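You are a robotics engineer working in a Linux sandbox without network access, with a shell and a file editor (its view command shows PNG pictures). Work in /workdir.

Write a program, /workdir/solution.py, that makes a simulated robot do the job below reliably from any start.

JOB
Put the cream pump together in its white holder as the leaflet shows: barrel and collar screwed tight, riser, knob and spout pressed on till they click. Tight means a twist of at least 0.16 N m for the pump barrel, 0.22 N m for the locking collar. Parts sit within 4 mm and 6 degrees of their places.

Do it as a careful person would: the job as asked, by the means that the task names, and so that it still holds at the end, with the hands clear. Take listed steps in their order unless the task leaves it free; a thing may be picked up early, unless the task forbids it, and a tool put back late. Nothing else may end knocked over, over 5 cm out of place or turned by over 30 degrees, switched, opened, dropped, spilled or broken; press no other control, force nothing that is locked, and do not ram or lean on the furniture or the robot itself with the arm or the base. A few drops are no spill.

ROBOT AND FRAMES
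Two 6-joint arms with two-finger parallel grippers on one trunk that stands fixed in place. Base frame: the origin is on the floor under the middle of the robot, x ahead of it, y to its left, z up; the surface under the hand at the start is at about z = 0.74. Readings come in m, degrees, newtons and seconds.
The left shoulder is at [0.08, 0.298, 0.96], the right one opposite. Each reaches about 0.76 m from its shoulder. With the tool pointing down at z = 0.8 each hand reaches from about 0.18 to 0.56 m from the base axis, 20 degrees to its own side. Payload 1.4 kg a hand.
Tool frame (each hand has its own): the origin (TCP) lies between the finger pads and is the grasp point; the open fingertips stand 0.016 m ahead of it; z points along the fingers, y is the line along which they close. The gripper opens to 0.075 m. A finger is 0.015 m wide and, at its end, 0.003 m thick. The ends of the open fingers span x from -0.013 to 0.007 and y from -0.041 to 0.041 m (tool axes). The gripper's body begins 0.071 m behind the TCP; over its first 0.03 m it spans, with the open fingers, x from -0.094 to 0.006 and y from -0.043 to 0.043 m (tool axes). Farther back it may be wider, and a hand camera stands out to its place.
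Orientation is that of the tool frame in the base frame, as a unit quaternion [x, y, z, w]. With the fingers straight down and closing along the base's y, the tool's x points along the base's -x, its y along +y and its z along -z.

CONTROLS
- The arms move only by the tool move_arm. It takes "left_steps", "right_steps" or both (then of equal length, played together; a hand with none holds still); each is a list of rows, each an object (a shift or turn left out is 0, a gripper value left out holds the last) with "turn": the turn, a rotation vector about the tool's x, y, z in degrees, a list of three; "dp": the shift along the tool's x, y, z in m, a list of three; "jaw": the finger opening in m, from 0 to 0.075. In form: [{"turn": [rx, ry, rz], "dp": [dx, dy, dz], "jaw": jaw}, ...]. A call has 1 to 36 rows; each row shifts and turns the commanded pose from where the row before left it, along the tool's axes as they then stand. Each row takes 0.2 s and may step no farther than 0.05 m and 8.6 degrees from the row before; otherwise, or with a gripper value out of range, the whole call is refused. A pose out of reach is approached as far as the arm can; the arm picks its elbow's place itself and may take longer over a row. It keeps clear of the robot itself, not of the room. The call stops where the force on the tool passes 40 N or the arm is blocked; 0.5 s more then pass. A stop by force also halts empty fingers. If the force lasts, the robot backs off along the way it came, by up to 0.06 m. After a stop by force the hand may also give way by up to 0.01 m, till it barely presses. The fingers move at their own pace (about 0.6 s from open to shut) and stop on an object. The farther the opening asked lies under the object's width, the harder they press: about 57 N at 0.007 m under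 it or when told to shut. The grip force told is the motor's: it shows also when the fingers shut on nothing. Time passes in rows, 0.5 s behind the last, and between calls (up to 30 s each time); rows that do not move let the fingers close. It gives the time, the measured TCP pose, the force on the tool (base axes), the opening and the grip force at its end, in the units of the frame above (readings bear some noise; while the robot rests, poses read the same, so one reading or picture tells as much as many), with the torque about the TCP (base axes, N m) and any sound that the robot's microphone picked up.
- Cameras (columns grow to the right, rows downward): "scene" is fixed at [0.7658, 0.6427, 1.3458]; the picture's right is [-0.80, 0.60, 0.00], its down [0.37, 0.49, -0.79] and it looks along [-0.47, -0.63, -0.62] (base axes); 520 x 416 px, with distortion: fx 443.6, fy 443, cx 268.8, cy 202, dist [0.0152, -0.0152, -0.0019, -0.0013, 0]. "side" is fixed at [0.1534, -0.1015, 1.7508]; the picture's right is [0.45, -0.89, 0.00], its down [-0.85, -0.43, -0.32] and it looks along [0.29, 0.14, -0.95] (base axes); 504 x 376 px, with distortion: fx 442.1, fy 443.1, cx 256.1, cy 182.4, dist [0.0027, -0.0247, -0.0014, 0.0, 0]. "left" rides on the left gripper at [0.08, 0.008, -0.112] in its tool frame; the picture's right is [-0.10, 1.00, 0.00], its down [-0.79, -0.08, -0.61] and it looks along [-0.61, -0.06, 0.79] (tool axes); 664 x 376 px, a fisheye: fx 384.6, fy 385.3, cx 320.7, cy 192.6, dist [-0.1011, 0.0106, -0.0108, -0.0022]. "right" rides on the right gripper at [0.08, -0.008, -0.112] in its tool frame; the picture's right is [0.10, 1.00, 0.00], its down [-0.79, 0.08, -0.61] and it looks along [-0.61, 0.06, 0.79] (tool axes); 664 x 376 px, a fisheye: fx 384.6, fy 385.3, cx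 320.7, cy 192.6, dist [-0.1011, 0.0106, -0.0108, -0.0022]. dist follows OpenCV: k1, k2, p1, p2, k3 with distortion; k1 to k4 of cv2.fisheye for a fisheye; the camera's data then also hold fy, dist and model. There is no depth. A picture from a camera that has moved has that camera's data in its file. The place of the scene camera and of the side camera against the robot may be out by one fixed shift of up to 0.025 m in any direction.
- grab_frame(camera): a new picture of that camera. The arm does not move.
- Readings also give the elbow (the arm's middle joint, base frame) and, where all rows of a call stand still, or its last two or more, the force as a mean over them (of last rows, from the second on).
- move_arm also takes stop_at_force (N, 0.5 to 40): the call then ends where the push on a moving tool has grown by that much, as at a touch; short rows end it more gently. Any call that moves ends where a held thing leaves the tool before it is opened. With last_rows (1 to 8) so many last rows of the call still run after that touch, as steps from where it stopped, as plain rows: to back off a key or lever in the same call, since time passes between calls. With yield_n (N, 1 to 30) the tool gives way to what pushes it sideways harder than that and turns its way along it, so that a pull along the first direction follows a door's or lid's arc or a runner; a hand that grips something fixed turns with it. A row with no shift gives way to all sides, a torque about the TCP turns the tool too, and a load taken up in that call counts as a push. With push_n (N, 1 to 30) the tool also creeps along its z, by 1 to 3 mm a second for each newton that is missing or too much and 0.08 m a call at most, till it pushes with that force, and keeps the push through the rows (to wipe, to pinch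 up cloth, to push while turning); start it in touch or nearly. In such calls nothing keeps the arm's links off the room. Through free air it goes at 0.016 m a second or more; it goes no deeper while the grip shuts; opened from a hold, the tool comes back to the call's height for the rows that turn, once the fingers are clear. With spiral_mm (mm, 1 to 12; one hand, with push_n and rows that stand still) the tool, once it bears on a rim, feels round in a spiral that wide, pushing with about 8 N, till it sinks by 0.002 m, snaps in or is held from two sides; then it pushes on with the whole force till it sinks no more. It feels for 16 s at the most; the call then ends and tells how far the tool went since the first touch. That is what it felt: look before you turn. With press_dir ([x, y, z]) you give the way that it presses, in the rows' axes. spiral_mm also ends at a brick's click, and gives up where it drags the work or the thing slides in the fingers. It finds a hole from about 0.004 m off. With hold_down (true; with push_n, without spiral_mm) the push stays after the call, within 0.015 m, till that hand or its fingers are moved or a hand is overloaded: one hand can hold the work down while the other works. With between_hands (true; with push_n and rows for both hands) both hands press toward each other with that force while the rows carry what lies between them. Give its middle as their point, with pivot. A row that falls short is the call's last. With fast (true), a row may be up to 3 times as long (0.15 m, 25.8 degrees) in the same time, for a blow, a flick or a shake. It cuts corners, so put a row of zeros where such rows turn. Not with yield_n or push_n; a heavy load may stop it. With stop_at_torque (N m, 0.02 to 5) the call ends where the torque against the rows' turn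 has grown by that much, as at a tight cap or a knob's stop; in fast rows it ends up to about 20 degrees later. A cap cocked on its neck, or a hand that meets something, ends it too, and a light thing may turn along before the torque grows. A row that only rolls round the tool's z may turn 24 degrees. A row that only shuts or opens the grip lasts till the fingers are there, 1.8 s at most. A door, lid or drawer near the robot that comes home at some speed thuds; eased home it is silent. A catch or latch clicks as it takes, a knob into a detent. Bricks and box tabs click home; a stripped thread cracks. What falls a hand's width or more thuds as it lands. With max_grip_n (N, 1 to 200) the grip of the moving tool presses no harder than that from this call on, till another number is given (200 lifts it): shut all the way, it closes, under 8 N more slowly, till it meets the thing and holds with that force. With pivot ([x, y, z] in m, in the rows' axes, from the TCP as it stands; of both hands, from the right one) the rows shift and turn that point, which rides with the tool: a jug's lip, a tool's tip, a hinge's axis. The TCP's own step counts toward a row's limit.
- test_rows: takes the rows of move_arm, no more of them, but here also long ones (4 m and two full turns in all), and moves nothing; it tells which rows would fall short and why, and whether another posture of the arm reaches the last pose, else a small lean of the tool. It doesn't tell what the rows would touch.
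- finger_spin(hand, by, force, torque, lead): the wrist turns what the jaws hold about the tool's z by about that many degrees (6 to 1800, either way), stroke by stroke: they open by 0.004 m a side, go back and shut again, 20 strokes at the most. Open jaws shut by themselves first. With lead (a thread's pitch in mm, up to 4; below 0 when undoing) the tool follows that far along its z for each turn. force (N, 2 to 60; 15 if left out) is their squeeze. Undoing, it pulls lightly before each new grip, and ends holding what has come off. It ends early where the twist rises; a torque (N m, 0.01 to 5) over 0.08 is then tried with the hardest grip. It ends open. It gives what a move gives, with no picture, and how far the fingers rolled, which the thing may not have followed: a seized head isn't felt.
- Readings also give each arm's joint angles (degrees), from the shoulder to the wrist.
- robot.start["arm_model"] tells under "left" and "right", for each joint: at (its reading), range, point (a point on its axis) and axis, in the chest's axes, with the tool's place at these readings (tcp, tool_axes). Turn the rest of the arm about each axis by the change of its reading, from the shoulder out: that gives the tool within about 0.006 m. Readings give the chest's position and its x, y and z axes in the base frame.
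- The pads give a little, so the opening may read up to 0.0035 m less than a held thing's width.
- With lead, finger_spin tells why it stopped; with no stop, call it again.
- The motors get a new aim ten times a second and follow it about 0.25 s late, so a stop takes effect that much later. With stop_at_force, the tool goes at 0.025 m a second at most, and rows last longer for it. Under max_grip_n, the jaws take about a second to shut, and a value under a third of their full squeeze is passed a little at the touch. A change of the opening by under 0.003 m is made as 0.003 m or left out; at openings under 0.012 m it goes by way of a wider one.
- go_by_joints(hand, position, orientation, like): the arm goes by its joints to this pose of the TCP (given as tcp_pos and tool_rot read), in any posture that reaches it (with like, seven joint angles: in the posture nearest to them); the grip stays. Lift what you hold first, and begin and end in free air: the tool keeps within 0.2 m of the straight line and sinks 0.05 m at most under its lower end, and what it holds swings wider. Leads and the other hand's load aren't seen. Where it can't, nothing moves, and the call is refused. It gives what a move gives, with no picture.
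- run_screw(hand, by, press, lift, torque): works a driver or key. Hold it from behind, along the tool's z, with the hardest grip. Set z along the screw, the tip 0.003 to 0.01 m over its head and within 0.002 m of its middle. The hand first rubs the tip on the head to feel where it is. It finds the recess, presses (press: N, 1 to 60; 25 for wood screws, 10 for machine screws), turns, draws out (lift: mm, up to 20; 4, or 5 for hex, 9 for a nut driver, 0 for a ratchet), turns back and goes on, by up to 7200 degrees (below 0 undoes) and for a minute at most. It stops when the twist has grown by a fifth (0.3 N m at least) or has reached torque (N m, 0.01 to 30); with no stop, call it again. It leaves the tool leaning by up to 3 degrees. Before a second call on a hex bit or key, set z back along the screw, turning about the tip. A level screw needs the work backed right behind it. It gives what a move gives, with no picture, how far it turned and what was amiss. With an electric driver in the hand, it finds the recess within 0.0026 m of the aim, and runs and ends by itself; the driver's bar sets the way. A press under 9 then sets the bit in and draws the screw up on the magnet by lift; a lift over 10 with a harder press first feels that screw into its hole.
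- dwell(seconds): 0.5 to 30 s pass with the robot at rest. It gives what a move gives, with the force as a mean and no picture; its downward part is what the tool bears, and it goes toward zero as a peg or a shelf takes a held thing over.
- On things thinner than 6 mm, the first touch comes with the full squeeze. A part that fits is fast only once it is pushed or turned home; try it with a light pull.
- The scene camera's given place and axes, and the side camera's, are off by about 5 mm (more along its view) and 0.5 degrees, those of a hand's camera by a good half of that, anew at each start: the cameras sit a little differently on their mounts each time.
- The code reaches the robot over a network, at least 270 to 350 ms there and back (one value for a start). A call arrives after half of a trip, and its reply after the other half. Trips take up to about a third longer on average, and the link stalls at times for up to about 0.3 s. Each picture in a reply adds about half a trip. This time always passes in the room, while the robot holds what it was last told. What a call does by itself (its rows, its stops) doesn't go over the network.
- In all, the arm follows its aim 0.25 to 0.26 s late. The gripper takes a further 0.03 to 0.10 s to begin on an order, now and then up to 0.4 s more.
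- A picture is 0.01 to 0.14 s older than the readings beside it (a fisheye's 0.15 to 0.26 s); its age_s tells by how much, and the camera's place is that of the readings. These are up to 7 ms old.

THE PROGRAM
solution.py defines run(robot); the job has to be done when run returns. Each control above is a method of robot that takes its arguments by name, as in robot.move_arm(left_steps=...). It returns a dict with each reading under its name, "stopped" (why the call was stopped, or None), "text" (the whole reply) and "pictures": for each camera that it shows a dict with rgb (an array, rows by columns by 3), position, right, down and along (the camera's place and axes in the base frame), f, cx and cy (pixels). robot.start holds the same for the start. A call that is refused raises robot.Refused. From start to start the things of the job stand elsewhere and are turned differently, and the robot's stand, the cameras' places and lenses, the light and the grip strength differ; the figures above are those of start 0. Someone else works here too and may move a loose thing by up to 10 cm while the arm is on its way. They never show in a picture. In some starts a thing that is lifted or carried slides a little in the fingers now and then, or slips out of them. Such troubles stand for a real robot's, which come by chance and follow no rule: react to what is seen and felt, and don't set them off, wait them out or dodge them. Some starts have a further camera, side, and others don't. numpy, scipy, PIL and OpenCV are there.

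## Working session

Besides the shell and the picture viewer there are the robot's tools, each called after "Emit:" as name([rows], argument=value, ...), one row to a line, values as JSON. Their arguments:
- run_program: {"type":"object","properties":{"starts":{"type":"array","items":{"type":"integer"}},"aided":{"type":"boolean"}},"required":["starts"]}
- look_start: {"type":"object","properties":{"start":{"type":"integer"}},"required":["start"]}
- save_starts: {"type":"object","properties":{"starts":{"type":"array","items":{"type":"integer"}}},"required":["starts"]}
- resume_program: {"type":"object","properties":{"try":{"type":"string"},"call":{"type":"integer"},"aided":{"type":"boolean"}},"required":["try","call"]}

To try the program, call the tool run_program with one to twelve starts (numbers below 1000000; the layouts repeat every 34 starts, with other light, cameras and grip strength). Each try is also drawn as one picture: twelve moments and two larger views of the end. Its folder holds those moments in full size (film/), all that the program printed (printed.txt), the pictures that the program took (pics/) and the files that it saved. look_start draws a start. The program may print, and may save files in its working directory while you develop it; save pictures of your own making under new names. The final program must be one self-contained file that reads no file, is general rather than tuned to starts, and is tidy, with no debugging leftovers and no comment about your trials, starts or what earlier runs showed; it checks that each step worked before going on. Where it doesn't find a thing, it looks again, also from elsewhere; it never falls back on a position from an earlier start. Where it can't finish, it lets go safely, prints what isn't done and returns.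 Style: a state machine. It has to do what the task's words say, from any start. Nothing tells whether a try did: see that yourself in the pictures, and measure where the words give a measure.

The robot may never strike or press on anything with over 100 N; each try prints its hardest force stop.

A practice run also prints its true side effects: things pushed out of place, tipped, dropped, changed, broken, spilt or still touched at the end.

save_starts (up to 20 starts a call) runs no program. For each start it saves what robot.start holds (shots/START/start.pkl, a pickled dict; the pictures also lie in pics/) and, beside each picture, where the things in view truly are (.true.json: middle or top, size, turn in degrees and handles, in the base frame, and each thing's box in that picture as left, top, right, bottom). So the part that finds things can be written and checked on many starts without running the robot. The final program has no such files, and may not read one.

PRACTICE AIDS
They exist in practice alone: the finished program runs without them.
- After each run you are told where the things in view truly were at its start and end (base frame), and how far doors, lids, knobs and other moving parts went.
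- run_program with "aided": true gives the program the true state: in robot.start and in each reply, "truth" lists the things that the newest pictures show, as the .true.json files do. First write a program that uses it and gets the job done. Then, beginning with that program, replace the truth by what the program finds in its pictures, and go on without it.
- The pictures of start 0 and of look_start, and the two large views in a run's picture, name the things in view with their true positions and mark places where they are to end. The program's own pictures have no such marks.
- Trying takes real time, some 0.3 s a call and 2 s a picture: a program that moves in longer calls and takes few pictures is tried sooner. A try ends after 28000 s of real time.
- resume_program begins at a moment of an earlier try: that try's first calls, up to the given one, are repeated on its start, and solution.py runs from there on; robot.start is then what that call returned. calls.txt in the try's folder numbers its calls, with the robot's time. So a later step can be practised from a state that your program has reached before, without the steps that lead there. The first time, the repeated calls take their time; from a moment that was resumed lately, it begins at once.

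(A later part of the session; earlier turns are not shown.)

Emit:
run_program(starts=[195,196,197,199,200,201,202,203,204,205])

```text
start 195: the program ran to its end; ended at 954 s after 348 calls; force stops 0; side effects: none; picture: runs/066_start195/film.png
truly, at the start (base frame, m): valve body middle [0.347, 0.403, 0.76], turned -87.0 degrees; valve ball middle [0.442, 0.075, 0.755], turned 1.0 degrees; valve ball middle [0.446, 0.167, 0.755], turned 117.0 degrees; return spring middle [0.545, -0.036, 0.767], turned 177.0 degrees; pump plunger middle [0.216, 0.105, 0.777], turned -93.0 degrees; cover plate middle [0.243, -0.057, 0.746], turned 105.0 degrees; pump barrel middle [0.51, 0.266, 0.76], turned 158.0 degrees; riser tube middle [0.489, -0.303, 0.808], turned -97.0 degrees; locking collar middle [0.242, -0.295, 0.75], turned 45.0 degrees; pump knob middle [0.393, -0.239, 0.76], turned 135.0 degrees; pump spout middle [0.481, -0.378, 0.779], turned -97.0 degrees; drying board middle [0.348, 0.195, 0.752], turned -90.0 degrees; drying board middle [0.439, -0.298, 0.76], turned -97.0 degrees; red plug middle [0.284, 0.508, 0.747], turned -90.0 degrees; green plug middle [0.2, 0.508, 0.747], turned -90.0 degrees; leaflet middle [0.686, 0.008, 0.873], turned -91.0 degrees
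truly, at the end (base frame, m): valve body middle [0.388, -0.049, 0.768], turned -90.0 degrees; valve ball middle [0.442, -0.053, 0.747], turned 1.0 degrees; valve ball middle [0.387, -0.02, 0.769], turned 162.0 degrees; return spring middle [0.545, -0.036, 0.767], turned 177.0 degrees; pump plunger middle [0.216, 0.105, 0.777], turned -93.0 degrees; cover plate middle [0.243, -0.057, 0.746], turned 105.0 degrees; pump barrel middle [0.51, 0.266, 0.76], turned 158.0 degrees; riser tube middle [0.489, -0.303, 0.808], turned -97.0 degrees; locking collar middle [0.242, -0.295, 0.75], turned 45.0 degrees; pump knob middle [0.393, -0.239, 0.76], turned 135.0 degrees; pump spout middle [0.481, -0.378, 0.779], turned -97.0 degrees; green plug middle [0.2, 0.508, 0.747], turned -90.0 degrees; red plug middle [0.284, 0.508, 0.747], turned -90.0 degrees; blue plug middle [0.242, 0.578, 0.747], turned -90.0 degrees; yellow plug middle [0.326, 0.578, 0.747], turned -90.0 degrees; drying board middle [0.439, -0.298, 0.76], turned -97.0 degrees
140 The body is in place.
181 The first ball is in place.
187 Setback: the second ball is not on its seat.
227 Setback: no way to bring the second ball.
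264 Setback: no way to bring the second ball.
346 Setback: the second ball is not on its seat.
348 Not done: second ball, barrel, riser, spring, plunger, cover, collar, knob, spout.

start 196: the program ran to its end; ended at 1507 s after 874 calls; force stops 0; side effects: none; picture: runs/066_start196/film.png
truly, at the start (base frame, m): valve body middle [0.671, 0.297, 0.76], turned 84.0 degrees; valve ball middle [0.392, 0.056, 0.747], turned -75.0 degrees; valve ball middle [0.589, 0.254, 0.747], turned -36.0 degrees; return spring middle [0.344, 0.09, 0.767], turned 176.0 degrees; pump plunger middle [0.341, 0.283, 0.785], turned -107.0 degrees; cover plate middle [0.549, -0.212, 0.751], turned 34.0 degrees; pump barrel middle [0.343, 0.005, 0.76], turned 0.0 degrees; riser tube middle [0.454, -0.23, 0.808], turned -68.0 degrees; locking collar middle [0.414, -0.048, 0.75], turned 59.0 degrees; pump knob middle [0.638, -0.343, 0.752], turned 2.0 degrees; pump spout middle [0.483, -0.3, 0.779], turned -68.0 degrees; drying board middle [0.427, 0.261, 0.752], turned -97.0 degrees; drying board middle [0.408, -0.249, 0.76], turned -68.0 degrees; red plug middle [0.384, 0.558, 0.747], turned -90.0 degrees; green plug middle [0.3, 0.558, 0.747], turned -90.0 degrees
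truly, at the end (base frame, m): valve body middle [0.489, 0.002, 0.768], turned -90.0 degrees; valve ball middle [0.488, 0.031, 0.769], turned 173.0 degrees; valve ball middle [0.488, -0.034, 0.763], turned 154.0 degrees; return spring middle [0.489, 0.03, 0.805], turned 108.0 degrees; pump plunger middle [0.489, 0.031, 0.87], turned -74.0 degrees; cover plate middle [0.488, 0.0, 0.851], turned -92.0 degrees; pump barrel middle [0.489, 0.031, 0.819], turned 136.0 degrees; riser tube middle [0.489, -0.033, 0.835], turned -72.0 degrees; locking collar middle [0.489, 0.031, 0.867], turned 5.0 degrees; pump knob middle [0.489, 0.031, 0.91], turned 44.0 degrees; pump spout middle [0.464, -0.034, 0.897], turned -89.0 degrees; green plug middle [0.3, 0.558, 0.747], turned -90.0 degrees; red plug middle [0.384, 0.558, 0.747], turned -90.0 degrees; blue plug middle [0.342, 0.628, 0.747], turned -90.0 degrees; yellow plug middle [0.426, 0.628, 0.747], turned -90.0 degrees; drying board middle [0.408, -0.249, 0.76], turned -68.0 degrees
106 The body is in place.
140 The first ball is in place.
172 The second ball is in place.
379 The barrel is in place.
434 The riser is in place.
477 The spring is in place.
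515 The plunger is in place.
584 The cover is in place.
753 The collar is in place.
812 The knob is in place.
872 The spout is in place.
874 The pump is together.

start 197: the program ran to its end; ended at 1796 s after 1037 calls; force stops 0; side effects: none; picture: runs/066_start197/film.png
truly, at the start (base frame, m): valve body middle [0.285, -0.009, 0.76], turned -91.0 degrees; valve ball middle [0.516, 0.053, 0.747], turned -99.0 degrees; valve ball middle [0.407, 0.342, 0.747], turned -22.0 degrees; return spring middle [0.261, 0.119, 0.775], turned 138.0 degrees; pump plunger middle [0.419, 0.032, 0.761], turned 180.0 degrees; cover plate middle [0.314, -0.478, 0.751], turned -68.0 degrees; pump barrel middle [0.507, -0.069, 0.76], turned 85.0 degrees; riser tube middle [0.44, -0.306, 0.808], turned -89.0 degrees; locking collar middle [0.204, -0.004, 0.75], turned 159.0 degrees; pump knob middle [0.261, -0.137, 0.752], turned 40.0 degrees; pump spout middle [0.442, -0.381, 0.779], turned -89.0 degrees; drying board middle [0.348, 0.195, 0.752], turned -90.0 degrees; drying board middle [0.39, -0.307, 0.76], turned -89.0 degrees; yellow price ticket middle [0.35, -0.779, 0.77], turned -90.0 degrees; lane divider middle [0.448, -0.779, 0.769], turned -90.0 degrees
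truly, at the end (base frame, m): valve body middle [0.388, -0.049, 0.768], turned -90.0 degrees; valve ball middle [0.389, -0.084, 0.763], turned -95.0 degrees; valve ball middle [0.389, -0.02, 0.769], turned -144.0 degrees; return spring middle [0.388, -0.021, 0.805], turned 70.0 degrees; pump plunger middle [0.389, -0.02, 0.87], turned -111.0 degrees; cover plate middle [0.388, -0.051, 0.851], turned -92.0 degrees; pump barrel middle [0.388, -0.02, 0.819], turned -180.0 degrees; riser tube middle [0.388, -0.084, 0.835], turned -54.0 degrees; locking collar middle [0.388, -0.02, 0.867], turned -69.0 degrees; pump knob middle [0.389, -0.02, 0.91], turned -22.0 degrees; pump spout middle [0.364, -0.085, 0.897], turned -88.0 degrees; red plug middle [0.284, 0.508, 0.747], turned -90.0 degrees; green plug middle [0.2, 0.508, 0.747], turned -90.0 degrees; blue plug middle [0.242, 0.578, 0.747], turned -90.0 degrees; yellow plug middle [0.326, 0.578, 0.747], turned -90.0 degrees; drying board middle [0.39, -0.307, 0.76], turned -89.0 degrees
48 Setback: the spring is not where it was.
120 The body is in place.
154 The first ball is in place.
182 The second ball is in place.
332 The barrel is in place.
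388 The riser is in place.
584 The spring is in place.
681 The plunger is in place.
761 The cover is in place.
942 The collar is in place.
998 The knob is in place.
1035 The spout is in place.
1037 The pump is together.

start 199: the program ran to its end; ended at 1575 s after 975 calls; force stops 0; side effects: none; picture: runs/066_start199/film.png
truly, at the start (base frame, m): valve body middle [0.437, 0.408, 0.767], turned -119.0 degrees; valve ball middle [0.628, 0.19, 0.747], turned -167.0 degrees; valve ball middle [0.524, 0.245, 0.755], turned 34.0 degrees; return spring middle [0.417, 0.215, 0.775], turned 10.0 degrees; pump plunger middle [0.382, 0.27, 0.785], turned 33.0 degrees; cover plate middle [0.533, -0.193, 0.754], turned 20.0 degrees; pump barrel middle [0.367, 0.129, 0.764], turned -161.0 degrees; riser tube middle [0.527, -0.285, 0.808], turned -94.0 degrees; locking collar middle [0.365, -0.364, 0.757], turned -54.0 degrees; pump knob middle [0.621, -0.072, 0.752], turned -82.0 degrees; pump spout middle [0.522, -0.36, 0.779], turned -94.0 degrees; green plug middle [0.35, 0.558, 0.747], turned -90.0 degrees; blue plug middle [0.392, 0.628, 0.747], turned -90.0 degrees; red plug middle [0.434, 0.558, 0.747], turned -90.0 degrees; yellow plug middle [0.476, 0.628, 0.747], turned -90.0 degrees; drying board middle [0.477, -0.282, 0.76], turned -94.0 degrees
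truly, at the end (base frame, m): valve body middle [0.539, 0.002, 0.768], turned -90.0 degrees; return spring middle [0.538, 0.031, 0.805], turned 47.0 degrees; pump plunger middle [0.539, 0.031, 0.87], turned 67.0 degrees; cover plate middle [0.538, 0.0, 0.851], turned -92.0 degrees; pump barrel middle [0.539, 0.031, 0.819], turned -164.0 degrees; riser tube middle [0.539, -0.033, 0.835], turned -77.0 degrees; locking collar middle [0.539, 0.031, 0.867], turned -61.0 degrees; pump knob middle [0.539, 0.031, 0.91], turned -123.0 degrees; pump spout middle [0.514, -0.033, 0.897], turned -89.0 degrees; green plug middle [0.35, 0.558, 0.747], turned -90.0 degrees; red plug middle [0.434, 0.558, 0.747], turned -90.0 degrees; blue plug middle [0.392, 0.628, 0.747], turned -90.0 degrees; drying board middle [0.477, -0.282, 0.76], turned -94.0 degrees; yellow plug middle [0.476, 0.628, 0.747], turned -90.0 degrees; drying board middle [0.462, 0.254, 0.752], turned -109.0 degrees; yellow price ticket middle [0.5, -0.729, 0.77], turned -90.0 degrees
77 The body is in place.
142 The first ball is in place.
186 The second ball is in place.
337 The barrel is in place.
407 The riser is in place.
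526 The spring is in place.
565 The plunger is in place.
649 The cover is in place.
846 The collar is in place.
906 The knob is in place.
973 The spout is in place.
975 The pump is together.

start 200: the program ran to its end; ended at 1302 s after 778 calls; force stops 0; side effects: none; picture: runs/066_start200/film.png
truly, at the start (base frame, m): valve body middle [0.301, 0.096, 0.768], turned -13.0 degrees; valve ball middle [0.499, -0.055, 0.747], turned -8.0 degrees; valve ball middle [0.322, -0.014, 0.747], turned 108.0 degrees; return spring middle [0.469, 0.198, 0.775], turned 126.0 degrees; pump plunger middle [0.372, 0.203, 0.785], turned -139.0 degrees; cover plate middle [0.34, -0.428, 0.754], turned 42.0 degrees; pump barrel middle [0.48, -0.115, 0.761], turned -27.0 degrees; riser tube middle [0.456, -0.336, 0.808], turned -101.0 degrees; locking collar middle [0.221, -0.047, 0.75], turned -46.0 degrees; pump knob middle [0.215, -0.246, 0.752], turned 24.0 degrees; pump spout middle [0.442, -0.41, 0.779], turned -101.0 degrees; drying board middle [0.362, 0.142, 0.752], turned -97.0 degrees; drying board middle [0.407, -0.326, 0.76], turned -101.0 degrees; leaflet middle [0.706, -0.145, 0.873], turned -89.0 degrees
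truly, at the end (base frame, m): valve body middle [0.388, -0.098, 0.768], turned -90.0 degrees; valve ball middle [0.389, -0.134, 0.763], turned -131.0 degrees; valve ball middle [0.388, -0.069, 0.769], turned -63.0 degrees; return spring middle [0.387, -0.069, 0.805], turned 117.0 degrees; pump plunger middle [0.389, -0.069, 0.87], turned -104.0 degrees; cover plate middle [0.388, -0.1, 0.851], turned -91.0 degrees; pump barrel middle [0.388, -0.069, 0.819], turned 166.0 degrees; riser tube middle [0.388, -0.133, 0.835], turned -75.0 degrees; locking collar middle [0.388, -0.069, 0.867], turned -35.0 degrees; pump knob middle [0.389, -0.069, 0.91], turned -68.0 degrees; pump spout middle [0.364, -0.134, 0.897], turned -89.0 degrees; red plug middle [0.284, 0.458, 0.747], turned -90.0 degrees; blue plug middle [0.242, 0.528, 0.747], turned -90.0 degrees; yellow plug middle [0.326, 0.528, 0.747], turned -90.0 degrees; drying board middle [0.407, -0.326, 0.76], turned -101.0 degrees; yellow price ticket middle [0.35, -0.829, 0.77], turned -90.0 degrees
86 The body is in place.
121 The first ball is in place.
157 The second ball is in place.
309 The barrel is in place.
346 The riser is in place.
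391 The spring is in place.
430 The plunger is in place.
481 The cover is in place.
671 The collar is in place.
725 The knob is in place.
776 The spout is in place.
778 The pump is together.

start 201: the program ran to its end; ended at 1335 s after 830 calls; force stops 0; side effects: none; picture: runs/066_start201/film.png
truly, at the start (base frame, m): valve body middle [0.255, 0.203, 0.767], turned -18.0 degrees; valve ball middle [0.313, 0.028, 0.747], turned 143.0 degrees; valve ball middle [0.364, -0.054, 0.764], turned -32.0 degrees; return spring middle [0.491, -0.022, 0.767], turned -60.0 degrees; pump plunger middle [0.524, -0.142, 0.777], turned -86.0 degrees; cover plate middle [0.241, -0.167, 0.751], turned 18.0 degrees; pump barrel middle [0.254, 0.354, 0.76], turned 13.0 degrees; riser tube middle [0.374, -0.272, 0.808], turned -82.0 degrees; locking collar middle [0.269, -0.283, 0.758], turned 128.0 degrees; pump knob middle [0.421, -0.267, 0.76], turned 175.0 degrees; pump spout middle [0.385, -0.347, 0.779], turned -82.0 degrees; drying board middle [0.324, -0.279, 0.76], turned -82.0 degrees; drying board middle [0.367, 0.187, 0.752], turned -87.0 degrees; leaflet middle [0.706, -0.025, 0.873], turned -96.0 degrees
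truly, at the end (base frame, m): valve body middle [0.388, -0.049, 0.768], turned -90.0 degrees; valve ball middle [0.388, -0.085, 0.763], turned 8.0 degrees; valve ball middle [0.388, -0.02, 0.769], turned 3.0 degrees; return spring middle [0.387, -0.021, 0.805], turned -51.0 degrees; pump plunger middle [0.389, -0.02, 0.87], turned -52.0 degrees; cover plate middle [0.388, -0.051, 0.851], turned -93.0 degrees; pump barrel middle [0.388, -0.02, 0.819], turned 165.0 degrees; riser tube middle [0.388, -0.084, 0.835], turned -78.0 degrees; locking collar middle [0.388, -0.02, 0.867], turned -124.0 degrees; pump knob middle [0.389, -0.02, 0.91], turned 166.0 degrees; pump spout middle [0.364, -0.083, 0.897], turned -92.0 degrees; red plug middle [0.284, 0.508, 0.747], turned -90.0 degrees; green plug middle [0.2, 0.508, 0.747], turned -90.0 degrees; drying board middle [0.324, -0.279, 0.76], turned -82.0 degrees; yellow price ticket middle [0.35, -0.779, 0.77], turned -90.0 degrees; drying board middle [0.367, 0.187, 0.752], turned -87.0 degrees
104 The body is in place.
141 The first ball is in place.
179 The second ball is in place.
331 The barrel is in place.
381 The riser is in place.
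421 The spring is in place.
471 The plunger is in place.
555 The cover is in place.
718 The collar is in place.
777 The knob is in place.
828 The spout is in place.
830 The pump is together.

start 202: the program ran to its end; ended at 1508 s after 893 calls; force stops 0; side effects: none; picture: runs/066_start202/film.png
truly, at the start (base frame, m): valve body middle [0.325, 0.13, 0.768], turned -75.0 degrees; valve ball middle [0.43, 0.087, 0.755], turned 144.0 degrees; valve ball middle [0.37, -0.088, 0.747], turned -149.0 degrees; return spring middle [0.572, -0.203, 0.767], turned 92.0 degrees; pump plunger middle [0.558, 0.263, 0.777], turned -17.0 degrees; cover plate middle [0.292, -0.357, 0.754], turned -108.0 degrees; pump barrel middle [0.243, -0.028, 0.761], turned 8.0 degrees; riser tube middle [0.387, -0.334, 0.808], turned -85.0 degrees; locking collar middle [0.334, -0.146, 0.75], turned 95.0 degrees; pump knob middle [0.312, -0.501, 0.752], turned 32.0 degrees; pump spout middle [0.394, -0.409, 0.779], turned -85.0 degrees; drying board middle [0.391, 0.148, 0.752], turned -80.0 degrees; drying board middle [0.337, -0.338, 0.76], turned -85.0 degrees; leaflet middle [0.717, -0.214, 0.873], turned -85.0 degrees; red plug middle [0.334, 0.458, 0.747], turned -90.0 degrees; green plug middle [0.25, 0.458, 0.747], turned -90.0 degrees
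truly, at the end (base frame, m): valve body middle [0.438, -0.099, 0.768], turned -90.0 degrees; valve ball middle [0.438, -0.134, 0.763], turned -11.0 degrees; return spring middle [0.437, -0.07, 0.805], turned 105.0 degrees; pump plunger middle [0.438, -0.069, 0.87], turned -41.0 degrees; cover plate middle [0.438, -0.099, 0.851], turned -92.0 degrees; pump barrel middle [0.438, -0.07, 0.819], turned 106.0 degrees; riser tube middle [0.438, -0.134, 0.835], turned -91.0 degrees; locking collar middle [0.438, -0.07, 0.867], turned 23.0 degrees; pump knob middle [0.438, -0.069, 0.91], turned 38.0 degrees; pump spout middle [0.414, -0.134, 0.897], turned -90.0 degrees; red plug middle [0.334, 0.458, 0.747], turned -90.0 degrees; drying board middle [0.337, -0.338, 0.76], turned -85.0 degrees; drying board middle [0.391, 0.148, 0.752], turned -80.0 degrees
48 Setback: the body is not where it was.
125 The body is in place.
153 The first ball is in place.
185 The second ball is in place.
356 The barrel is in place.
408 The riser is in place.
469 The spring is in place.
519 The plunger is in place.
611 The cover is in place.
764 The collar is in place.
829 The knob is in place.
891 The spout is in place.
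893 The pump is together.

start 203: the program ran to its end; ended at 1465 s after 828 calls; force stops 0; side effects: none; picture: runs/066_start203/film.png
truly, at the start (base frame, m): valve body middle [0.272, 0.116, 0.76], turned 89.0 degrees; valve ball middle [0.49, 0.055, 0.747], turned 9.0 degrees; valve ball middle [0.55, 0.008, 0.747], turned 125.0 degrees; return spring middle [0.341, 0.02, 0.767], turned -35.0 degrees; pump plunger middle [0.571, -0.044, 0.777], turned -151.0 degrees; cover plate middle [0.316, -0.114, 0.746], turned 109.0 degrees; pump barrel middle [0.41, 0.344, 0.768], turned -36.0 degrees; riser tube middle [0.421, -0.323, 0.808], turned -89.0 degrees; locking collar middle [0.533, -0.259, 0.75], turned 96.0 degrees; pump knob middle [0.343, -0.439, 0.76], turned -53.0 degrees; pump spout middle [0.423, -0.398, 0.779], turned -89.0 degrees; drying board middle [0.371, -0.323, 0.76], turned -89.0 degrees; drying board middle [0.439, 0.231, 0.752], turned -94.0 degrees; leaflet middle [0.728, -0.019, 0.873], turned -85.0 degrees
truly, at the end (base frame, m): valve body middle [0.438, -0.049, 0.768], turned -90.0 degrees; valve ball middle [0.437, -0.084, 0.763], turned 6.0 degrees; valve ball middle [0.438, -0.02, 0.769], turned 75.0 degrees; return spring middle [0.437, -0.021, 0.805], turned -69.0 degrees; pump plunger middle [0.439, -0.02, 0.87], turned -147.0 degrees; cover plate middle [0.438, -0.051, 0.851], turned -91.0 degrees; pump barrel middle [0.438, -0.02, 0.819], turned 164.0 degrees; riser tube middle [0.438, -0.084, 0.835], turned -78.0 degrees; locking collar middle [0.438, -0.02, 0.867], turned 145.0 degrees; pump knob middle [0.439, -0.02, 0.91], turned 73.0 degrees; pump spout middle [0.414, -0.084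, 0.897], turned -90.0 degrees; green plug middle [0.25, 0.508, 0.747], turned -90.0 degrees; drying board middle [0.371, -0.323, 0.76], turned -89.0 degrees; drying board middle [0.439, 0.231, 0.752], turned -94.0 degrees; yellow price ticket middle [0.4, -0.779, 0.77], turned -90.0 degrees
79 The body is in place.
107 The first ball is in place.
138 The second ball is in place.
297 The barrel is in place.
338 The riser is in place.
387 The spring is in place.
432 The plunger is in place.
445 Setback: the cover slipped out of the fingers.
541 The cover is in place.
704 The collar is in place.
765 The knob is in place.
826 The spout is in place.
828 The pump is together.

start 204: the program ran to its end; ended at 1500 s after 866 calls; force stops 0; side effects: none; picture: runs/066_start204/film.png
truly, at the start (base frame, m): valve body middle [0.329, 0.316, 0.767], turned -8.0 degrees; valve ball middle [0.53, 0.302, 0.755], turned 159.0 degrees; valve ball middle [0.406, 0.387, 0.747], turned 130.0 degrees; return spring middle [0.296, 0.065, 0.767], turned -22.0 degrees; pump plunger middle [0.62, 0.127, 0.777], turned 12.0 degrees; cover plate middle [0.347, -0.291, 0.754], turned 133.0 degrees; pump barrel middle [0.465, 0.327, 0.798], turned -75.0 degrees; riser tube middle [0.452, -0.24, 0.808], turned -81.0 degrees; locking collar middle [0.6, 0.008, 0.75], turned -3.0 degrees; pump knob middle [0.596, -0.149, 0.752], turned 122.0 degrees; pump spout middle [0.465, -0.313, 0.779], turned -81.0 degrees; green plug middle [0.3, 0.558, 0.747], turned -90.0 degrees; blue plug middle [0.342, 0.628, 0.747], turned -90.0 degrees; red plug middle [0.384, 0.558, 0.747], turned -90.0 degrees; yellow plug middle [0.426, 0.628, 0.747], turned -90.0 degrees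; drying board middle [0.403, -0.248, 0.76], turned -81.0 degrees
truly, at the end (base frame, m): valve body middle [0.488, 0.001, 0.768], turned -90.0 degrees; valve ball middle [0.489, 0.03, 0.769], turned 100.0 degrees; valve ball middle [0.489, -0.033, 0.763], turned -143.0 degrees; return spring middle [0.488, 0.031, 0.805], turned 54.0 degrees; pump plunger middle [0.489, 0.031, 0.87], turned -6.0 degrees; cover plate middle [0.488, 0.0, 0.851], turned -91.0 degrees; pump barrel middle [0.488, 0.03, 0.819], turned -154.0 degrees; riser tube middle [0.489, -0.034, 0.835], turned -56.0 degrees; locking collar middle [0.488, 0.03, 0.867], turned 21.0 degrees; pump knob middle [0.489, 0.031, 0.91], turned -174.0 degrees; pump spout middle [0.464, -0.034, 0.897], turned -89.0 degrees; green plug middle [0.3, 0.558, 0.747], turned -90.0 degrees; red plug middle [0.384, 0.558, 0.747], turned -90.0 degrees; blue plug middle [0.342, 0.628, 0.747], turned -90.0 degrees; yellow plug middle [0.426, 0.628, 0.747], turned -90.0 degrees; drying board middle [0.403, -0.248, 0.76], turned -81.0 degrees
85 The body is in place.
117 The first ball is in place.
163 The second ball is in place.
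317 The barrel is in place.
371 The riser is in place.
416 The spring is in place.
462 The plunger is in place.
521 The cover is in place.
694 The collar is in place.
699 Setback: the knob is not where it was.
810 The knob is in place.
864 The spout is in place.
866 The pump is together.

start 205: the program ran to its end; ended at 1307 s after 807 calls; force stops 0; side effects: none; picture: runs/066_start205/film.png
truly, at the start (base frame, m): valve body middle [0.315, 0.19, 0.766], turned -165.0 degrees; valve ball middle [0.352, 0.359, 0.755], turned -92.0 degrees; valve ball middle [0.297, 0.274, 0.747], turned -29.0 degrees; return spring middle [0.452, 0.234, 0.775], turned 152.0 degrees; pump plunger middle [0.657, 0.212, 0.777], turned 141.0 degrees; cover plate middle [0.358, -0.433, 0.751], turned -155.0 degrees; pump barrel middle [0.347, -0.005, 0.76], turned -97.0 degrees; riser tube middle [0.476, -0.263, 0.808], turned -87.0 degrees; locking collar middle [0.389, -0.105, 0.75], turned 8.0 degrees; pump knob middle [0.437, -0.177, 0.76], turned -9.0 degrees; pump spout middle [0.48, -0.338, 0.779], turned -87.0 degrees; drying board middle [0.441, 0.262, 0.752], turned -88.0 degrees; drying board middle [0.426, -0.266, 0.76], turned -87.0 degrees; yellow price ticket middle [0.45, -0.729, 0.77], turned -90.0 degrees; green plug middle [0.3, 0.558, 0.747], turned -90.0 degrees; red plug middle [0.384, 0.558, 0.747], turned -90.0 degrees
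truly, at the end (base frame, m): valve body middle [0.489, 0.002, 0.768], turned -90.0 degrees; return spring middle [0.488, 0.032, 0.805], turned -175.0 degrees; pump plunger middle [0.489, 0.031, 0.87], turned 125.0 degrees; cover plate middle [0.488, 0.0, 0.851], turned -92.0 degrees; pump barrel middle [0.489, 0.031, 0.819], turned 179.0 degrees; riser tube middle [0.489, -0.033, 0.835], turned -76.0 degrees; locking collar middle [0.489, 0.031, 0.867], turned 23.0 degrees; pump knob middle [0.489, 0.031, 0.91], turned 67.0 degrees; pump spout middle [0.464, -0.034, 0.897], turned -88.0 degrees; red plug middle [0.384, 0.558, 0.747], turned -90.0 degrees; blue plug middle [0.342, 0.628, 0.747], turned -90.0 degrees; yellow plug middle [0.426, 0.628, 0.747], turned -90.0 degrees; drying board middle [0.441, 0.262, 0.752], turned -88.0 degrees; drying board middle [0.425, -0.266, 0.76], turned -87.0 degrees; yellow price ticket middle [0.45, -0.729, 0.77], turned -90.0 degrees
77 The body is in place.
102 The first ball is in place.
135 The second ball is in place.
284 The barrel is in place.
346 The riser is in place.
384 The spring is in place.
432 The plunger is in place.
496 The cover is in place.
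684 The collar is in place.
744 The knob is in place.
805 The spout is in place.
807 The pump is together.
```

```bash
cd /workdir && cat runs/066_start195/printed.txt | tail -30 && sed -n 175,200p runs/066_start195/calls.txt | cut -c1-220; ls runs/066_start195 | head; cat dev/log.py | head -60
```

```text
140 The body is in place.
181 The first ball is in place.
187 Setback: the second ball is not on its seat.
227 Setback: no way to bring the second ball.
264 Setback: no way to bring the second ball.
346 Setback: the second ball is not on its seat.
348 Not done: second ball, barrel, riser, spring, plunger, cover, collar, knob, spout.
175 397.0 s move_arm
176 398.1 s move_arm
177 399.2 s move_arm
178 400.6 s move_arm
179 402.3 s move_arm
180 406.4 s move_arm
181 406.7 s grab_frame
182 411.0 s move_arm
183 411.4 s grab_frame
184 414.5 s move_arm
185 414.8 s grab_frame
186 417.7 s move_arm
187 418.1 s grab_frame
188 426.7 s move_arm
189 429.7 s move_arm
190 434.4 s move_arm
191 434.8 s grab_frame
192 439.7 s move_arm
193 440.0 s grab_frame
194 443.9 s move_arm
195 444.2 s grab_frame
196 447.3 s move_arm
197 447.6 s grab_frame
198 456.0 s move_arm
199 457.4 s move_arm
200 457.7 s grab_frame
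calls.txt
fault.txt
film
film.png
log.pkl
notes.txt
pics
printed.txt
solution.py
# ---- dev logging wrapper ----
import sys,functools,faulthandler,resource
def rel(a,b): return (to_twist(inverse(a)@b)/spread(1,1)).round(1)
VERBOSE=False
def note(*a):
    LOG.append(('note',CALLS[0],' '.join(map(str,a))))
_print=print
def save_notes(): open('notes.txt','w').write(''.join('%d %s\n'%e[1:] for e in LOG if e[0]=='note'))
def print(*a):
    if isinstance(sys.exc_info()[1],(ValueError,cv2.error)): a+=(traceback.format_exc()[-700:],)
    note('PRINT',*a); _print(CALLS[0],*a)
def wrap(cls,name,pre=None,post=None):
    f=getattr(cls,name)
    @functools.wraps(f)
    def g(self,*a,**k):
        if pre: pre(self,*a,**k)
        r=f(self,*a,**k)
        if post: post(r,self,*a,**k)
        return r
    setattr(cls,name,g)
def tilt(t): return angle_between(t[:3,2],-EZ)/DEG
def where(t): p=t.pose(); return '%s %s t%.0f y%.0f'%(t.name,(t.centre()*1e3).round(),angle_between(p[:3,2],EZ)/DEG,heading(p[:3,0])/DEG) if t.known else t.name+' UNKNOWN'
class Pk(pickle.Pickler):
    def persistent_id(s,o):
        if isinstance(o,Spy): return 'ROBOT'
        if isinstance(o,type) and o.__name__=='Refused': return 'REFUSED'
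        if isinstance(o,(Shape,Step)) or (isinstance(o,type) and o.__module__==Shape.__module__):
            for k,v in globals().items():
                if v is o: return k
            for i,v in enumerate(STEPS):
                if v is o: return 'STEPS[%d]'%i
        return None
def freeze(job,state):
    import io
    for a in job.fitter.arms.values(): a.reply={k:v for k,v in a.reply.items() if k!='pictures'}
    b=io.BytesIO(); Pk(b).dump(job); LOG.append(('snap',CALLS[0],state,b.getvalue()))
def thaw(data,robot):
    import io
    class U(pickle.Unpickler):
        def persistent_load(s,k): return robot if k=='ROBOT' else robot.Refused if k=='REFUSED' else eval(k)
        def find_class(s,m,n): return globals()[n] if n in globals() and not m.startswith(('numpy','builtins')) else super().find_class(m,n)
    return U(io.BytesIO(data)).load()
def state_pre(name):
    def pre(job):
        note('==',name,job.step.part if job.steps else '','t=%.0f cpu=%.0f'%(max(a.reply.get('time_s',0) for a in job.fitter.arms.values()),time.process_time()),'mem=%d'%(resource.getrusage(resource.RUSAGE_SELF).ru_maxrss/1024))
        if name in ('plan','survey'): save_notes()
        if name in ('plan','insert','fasten','check','survey','recover'): freeze(job,name)
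    return pre
for _n,_f in list(vars(Job).items()):
    if callable(_f) and _n not in ('__init__','run','free_hands') and _f.__code__.co_argcount==1: wrap(Job,_n,state_pre(_n))
def plan_post(r,job):
    c=job.carry
    if c: note('  plan',where(job.thing),'|',c.hand.name,'cost %.1f'%c.cost,'at',c.grasp.point*1e3,'tilt %.0f>%.0f'%(tilt(job.thing.pose()@c.grasp.tool),tilt(c.goal@c.grasp.tool)),'seat' if c.to_seat else ('to',(c.goal[:3,3]*1e3).round(),c.goal[2,2].round(1)))
wrap(Job,'plan',None,plan_post)
wrap(Handler,'survey',None,lambda r,s,*a,**k:[note('    ',where(t)) for t in s.things.values()])
def learn_post(r,w,view,*things):
    note('    look',view.hand.name[0],*['%s %.2f/%.0f'%(t.name,f.share,f.expected) for t,f in zip(things,r)],rel(things[0].pose(),things[-1].pose()) if len(things)>1 else rel(np.eye(4),things[0].local) if things and things[0].held() else where(things[0]) if things else '')
wrap(World,'learn',None,learn_post)
wrap(Handler,'sees',None,lambda r,*a,**k: r or note('    NOT SEEN'))
def arm_state(arm): return 'strain %s F %s gap %.1f'%((arm.strain()/MM).round(1),arm.force().round(),arm.hand.gap*1e3)
```

View /workdir/runs/066_start195/film.png

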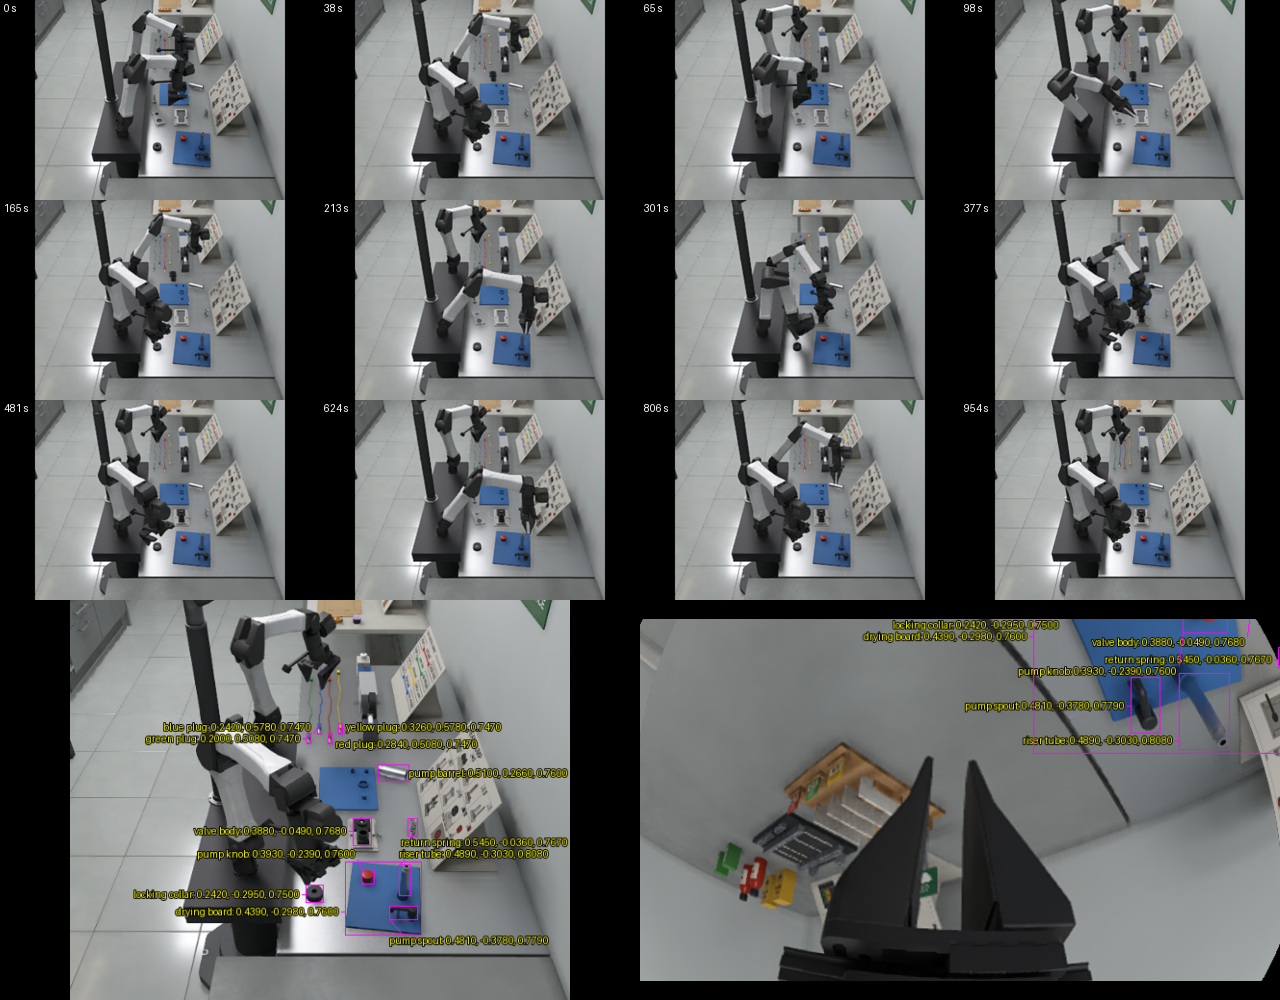

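```bash
cd /workdir && grep -v "look" runs/066_start195/notes.txt | cut -c1-170 | awk '$1<190 || /ball|==|PRINT/' | head -120
```

```text
0 == start body t=0 cpu=1 mem=116
4 == survey body t=4 cpu=1 mem=127
44      holder [389. -49. 748.] t0 y-90
44      left board [349. 197. 744.] t0 y-90
44      right board [ 443. -300.  744.] t0 y-97
44      leaflet [696.  11. 871.] t2 y-90
44      body [348. 407. 761.] t0 y-87
44      first ball [449. 169. 755.] t0 y0
44      second ball UNKNOWN
44      barrel [514. 268. 761.] t90 y-21
44      riser [ 491. -305.  812.] t0 y-0
44      spring [549. -37. 767.] t0 y-0
44      plunger [216. 106. 778.] t0 y-0
44      cover [244. -58. 746.] t0 y105
44      collar [ 244. -297.  749.] t0 y-0
44      knob [ 395. -240.  759.] t0 y0
44      spout [ 484. -380.  779.] t0 y-97
81      holder [389. -49. 748.] t0 y-90
81      left board [349. 196. 744.] t0 y-90
81      right board [ 442. -300.  744.] t0 y-97
81      leaflet [696.  11. 871.] t2 y-90
81      body [348. 407. 761.] t0 y-87
81      first ball [448. 168. 755.] t0 y0
81      second ball UNKNOWN
81      barrel [513. 269. 761.] t90 y-22
81      riser [ 491. -305.  813.] t1 y0
81      spring [547. -36. 768.] t0 y0
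81      plunger [216. 105. 776.] t1 y-0
81      cover [244. -58. 746.] t0 y105
81      collar [ 243. -297.  748.] t0 y0
81      knob [ 394. -240.  758.] t0 y-0
81      spout [ 484. -380.  779.] t0 y-97
81 == plan body t=237 cpu=93 mem=275
81   plan body [348. 407. 761.] t0 y-87 | left cost 2.0 at [35.  0. 33.] tilt 20>20 seat
81 == fetch body t=237 cpu=97 mem=279
88   < grip strain [-0.  -0.7 -0.6] F [1. 2. 4.] gap 31.5 off [-0.1  0.1  0.1 -1.1 -0.7  0.2]
90 == insert body t=278 cpu=98 mem=279
92 == enter body t=284 cpu=99 mem=279
94   < watch right True
101   < align None [ 0.1 -0.1  0.3 -0.2  0.1 16.7] strain [ 0.1  0.1 -0.1] F [ 5. -5. -2.] gap 31.5
101   < offer None [ 0.1 -0.1  0.3 -0.2  0.1 16.7] strain [ 0.1  0.1 -0.1] F [ 5. -5. -2.] gap 31.5
102   > feel [ 0.1 -0.1  0.1  0.6 -0.5 15.3] strain [-0.6 -0.6  4.6] F [ 0. -0.  1.] gap 31.5
104   < feel True [-0.1  0.   0.2 -2.1 -2.9 13.2] strain [-1.6  0.3  1. ] F [ 7. -7. -3.] gap 31.5
105   > feel [ 0.1 -0.3  0.1 -1.2 -1.6 11.4] strain [-0.5 -0.4  4.4] F [ 1. -1. -1.] gap 31.5
107   < feel True [-0.1 -0.1  0.1 -1.3 -1.4  9.6] strain [-0.5  0.1  1.3] F [ 6. -6. -2.] gap 31.5
109   > feel [ 0.2 -0.5 -0.   0.2 -1.1  5.2] strain [-0.5 -1.1  4.4] F [-2.  2.  1.] gap 31.5
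117   < feel False [0.  0.3 0.2 1.1 0.9 7. ] strain [-1.8  1.7  4.4] F [-6.  5. -0.] gap 31.5
117   < lower False [0.  0.3 0.2 1.1 0.9 7. ] strain [-1.8  1.7  4.4] F [-6.  5. -0.] gap 31.5
122   < watch right True
131   < align None [ 0.3 -0.3 -0.2  0.3 -0.3 17.7] strain [-0.2 -0.   0.3] F [-2.  1. -3.] gap 31.5
131   < offer None [ 0.3 -0.3 -0.2  0.3 -0.3 17.7] strain [-0.2 -0.   0.3] F [-2.  1. -3.] gap 31.5
136   < lower True [ 0.2 -0.1 -0.2  0.6  0.3  2.3] strain [ 0.4 -0.4  3.4] F [-1. -0.  1.] gap 31.5
136 == fasten body t=347 cpu=103 mem=279
136 == check body t=347 cpu=103 mem=279
140   < measure True [ 0.3 -0.1  0.   0.7  0.4 -0.2] strain [-0.1  0.   0.4] F [ 6. -7. -2.] gap 42.6
140 == advance body t=351 cpu=103 mem=279
140 PRINT The body is in place.
140 == plan first ball t=351 cpu=103 mem=279
140   plan first ball [448. 168. 755.] t0 y0 | left cost 1.3 at [0. 0. 7.] tilt 0>0 seat
140 == fetch first ball t=351 cpu=105 mem=279
149   < grip strain [-0.  -0.5  0.3] F [ 0. -0.  3.] gap 12.2 off [-0.3  0.1  0.2  0.   0.1 -0.4]
151 == insert first ball t=370 cpu=106 mem=279
153 == enter first ball t=374 cpu=106 mem=279
165   < align None [ 0.1 -0.   0.   0.2  0.3 25. ] strain [0.1 0.1 0.2] F [ 4. -4. -1.] gap 12.2
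165   < offer None [ 0.1 -0.   0.   0.2  0.3 25. ] strain [0.1 0.1 0.2] F [ 4. -4. -1.] gap 12.2
176   < lower True [ 0.  -0.1  0.   0.1 -0.2 20. ] strain [-0.2 -0.2  3. ] F [-1.  1.  0.] gap 12.2
176 == fasten first ball t=398 cpu=107 mem=279
176 == check first ball t=398 cpu=107 mem=279
180   < watch left True
181   < measure True [0. 0. 0. 0. 0. 0.] strain [-0.4  0.9 -0.2] F [-0.  0.  2.] gap 75.0
181 == advance first ball t=406 cpu=108 mem=279
181 PRINT The first ball is in place.
181 == plan second ball t=406 cpu=108 mem=279
181   plan second ball [-0. -0.  7.] t0 y0 | left cost 1.3 at [0. 0. 7.] tilt 0>0 seat
181 == check second ball t=406 cpu=108 mem=279
182   < watch left True
184   < watch left True
186   < watch left True
187   < measure False [0. 0. 0. 0. 0. 0.] strain [-0.1  0.9  0.1] F [-1.  0.  1.] gap 75.0
187 PRINT Setback: the second ball is not on its seat.
187 == recover second ball t=418 cpu=111 mem=279
187 == survey second ball t=418 cpu=111 mem=279
227      first ball [389. -21. 768.] t1 y-90
227      second ball [390. -21. 774.] t0 y0
227 == plan second ball t=528 cpu=135 mem=296
227 PRINT Setback: no way to bring the second ball.
227 == recover second ball t=528 cpu=138 mem=296
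227 == survey second ball t=528 cpu=138 mem=296
264      first ball [389. -20. 769.] t0 y-90
264      second ball [390. -21. 775.] t0 y0
264 == plan second ball t=648 cpu=166 mem=300
264 PRINT Setback: no way to bring the second ball.
264 == recover second ball t=648 cpu=169 mem=300
264 == survey second ball t=648 cpu=169 mem=300
301      first ball [389. -20. 769.] t0 y-90
301      second ball UNKNOWN
339      first ball [389. -20. 769.] t0 y-90
339      second ball UNKNOWN
339 == plan second ball t=897 cpu=225 mem=300
339   plan second ball [390. -21. 775.] t0 y0 | left cost 1.3 at [0. 0. 7.] tilt 0>0 seat
339 == check second ball t=897 cpu=225 mem=300
346 PRINT Setback: the second ball is not on its seat.
346 == finish second ball t=942 cpu=228 mem=300
348 PRINT Not done: second ball, barrel, riser, spring, plunger, cover, collar, knob, spout.
```

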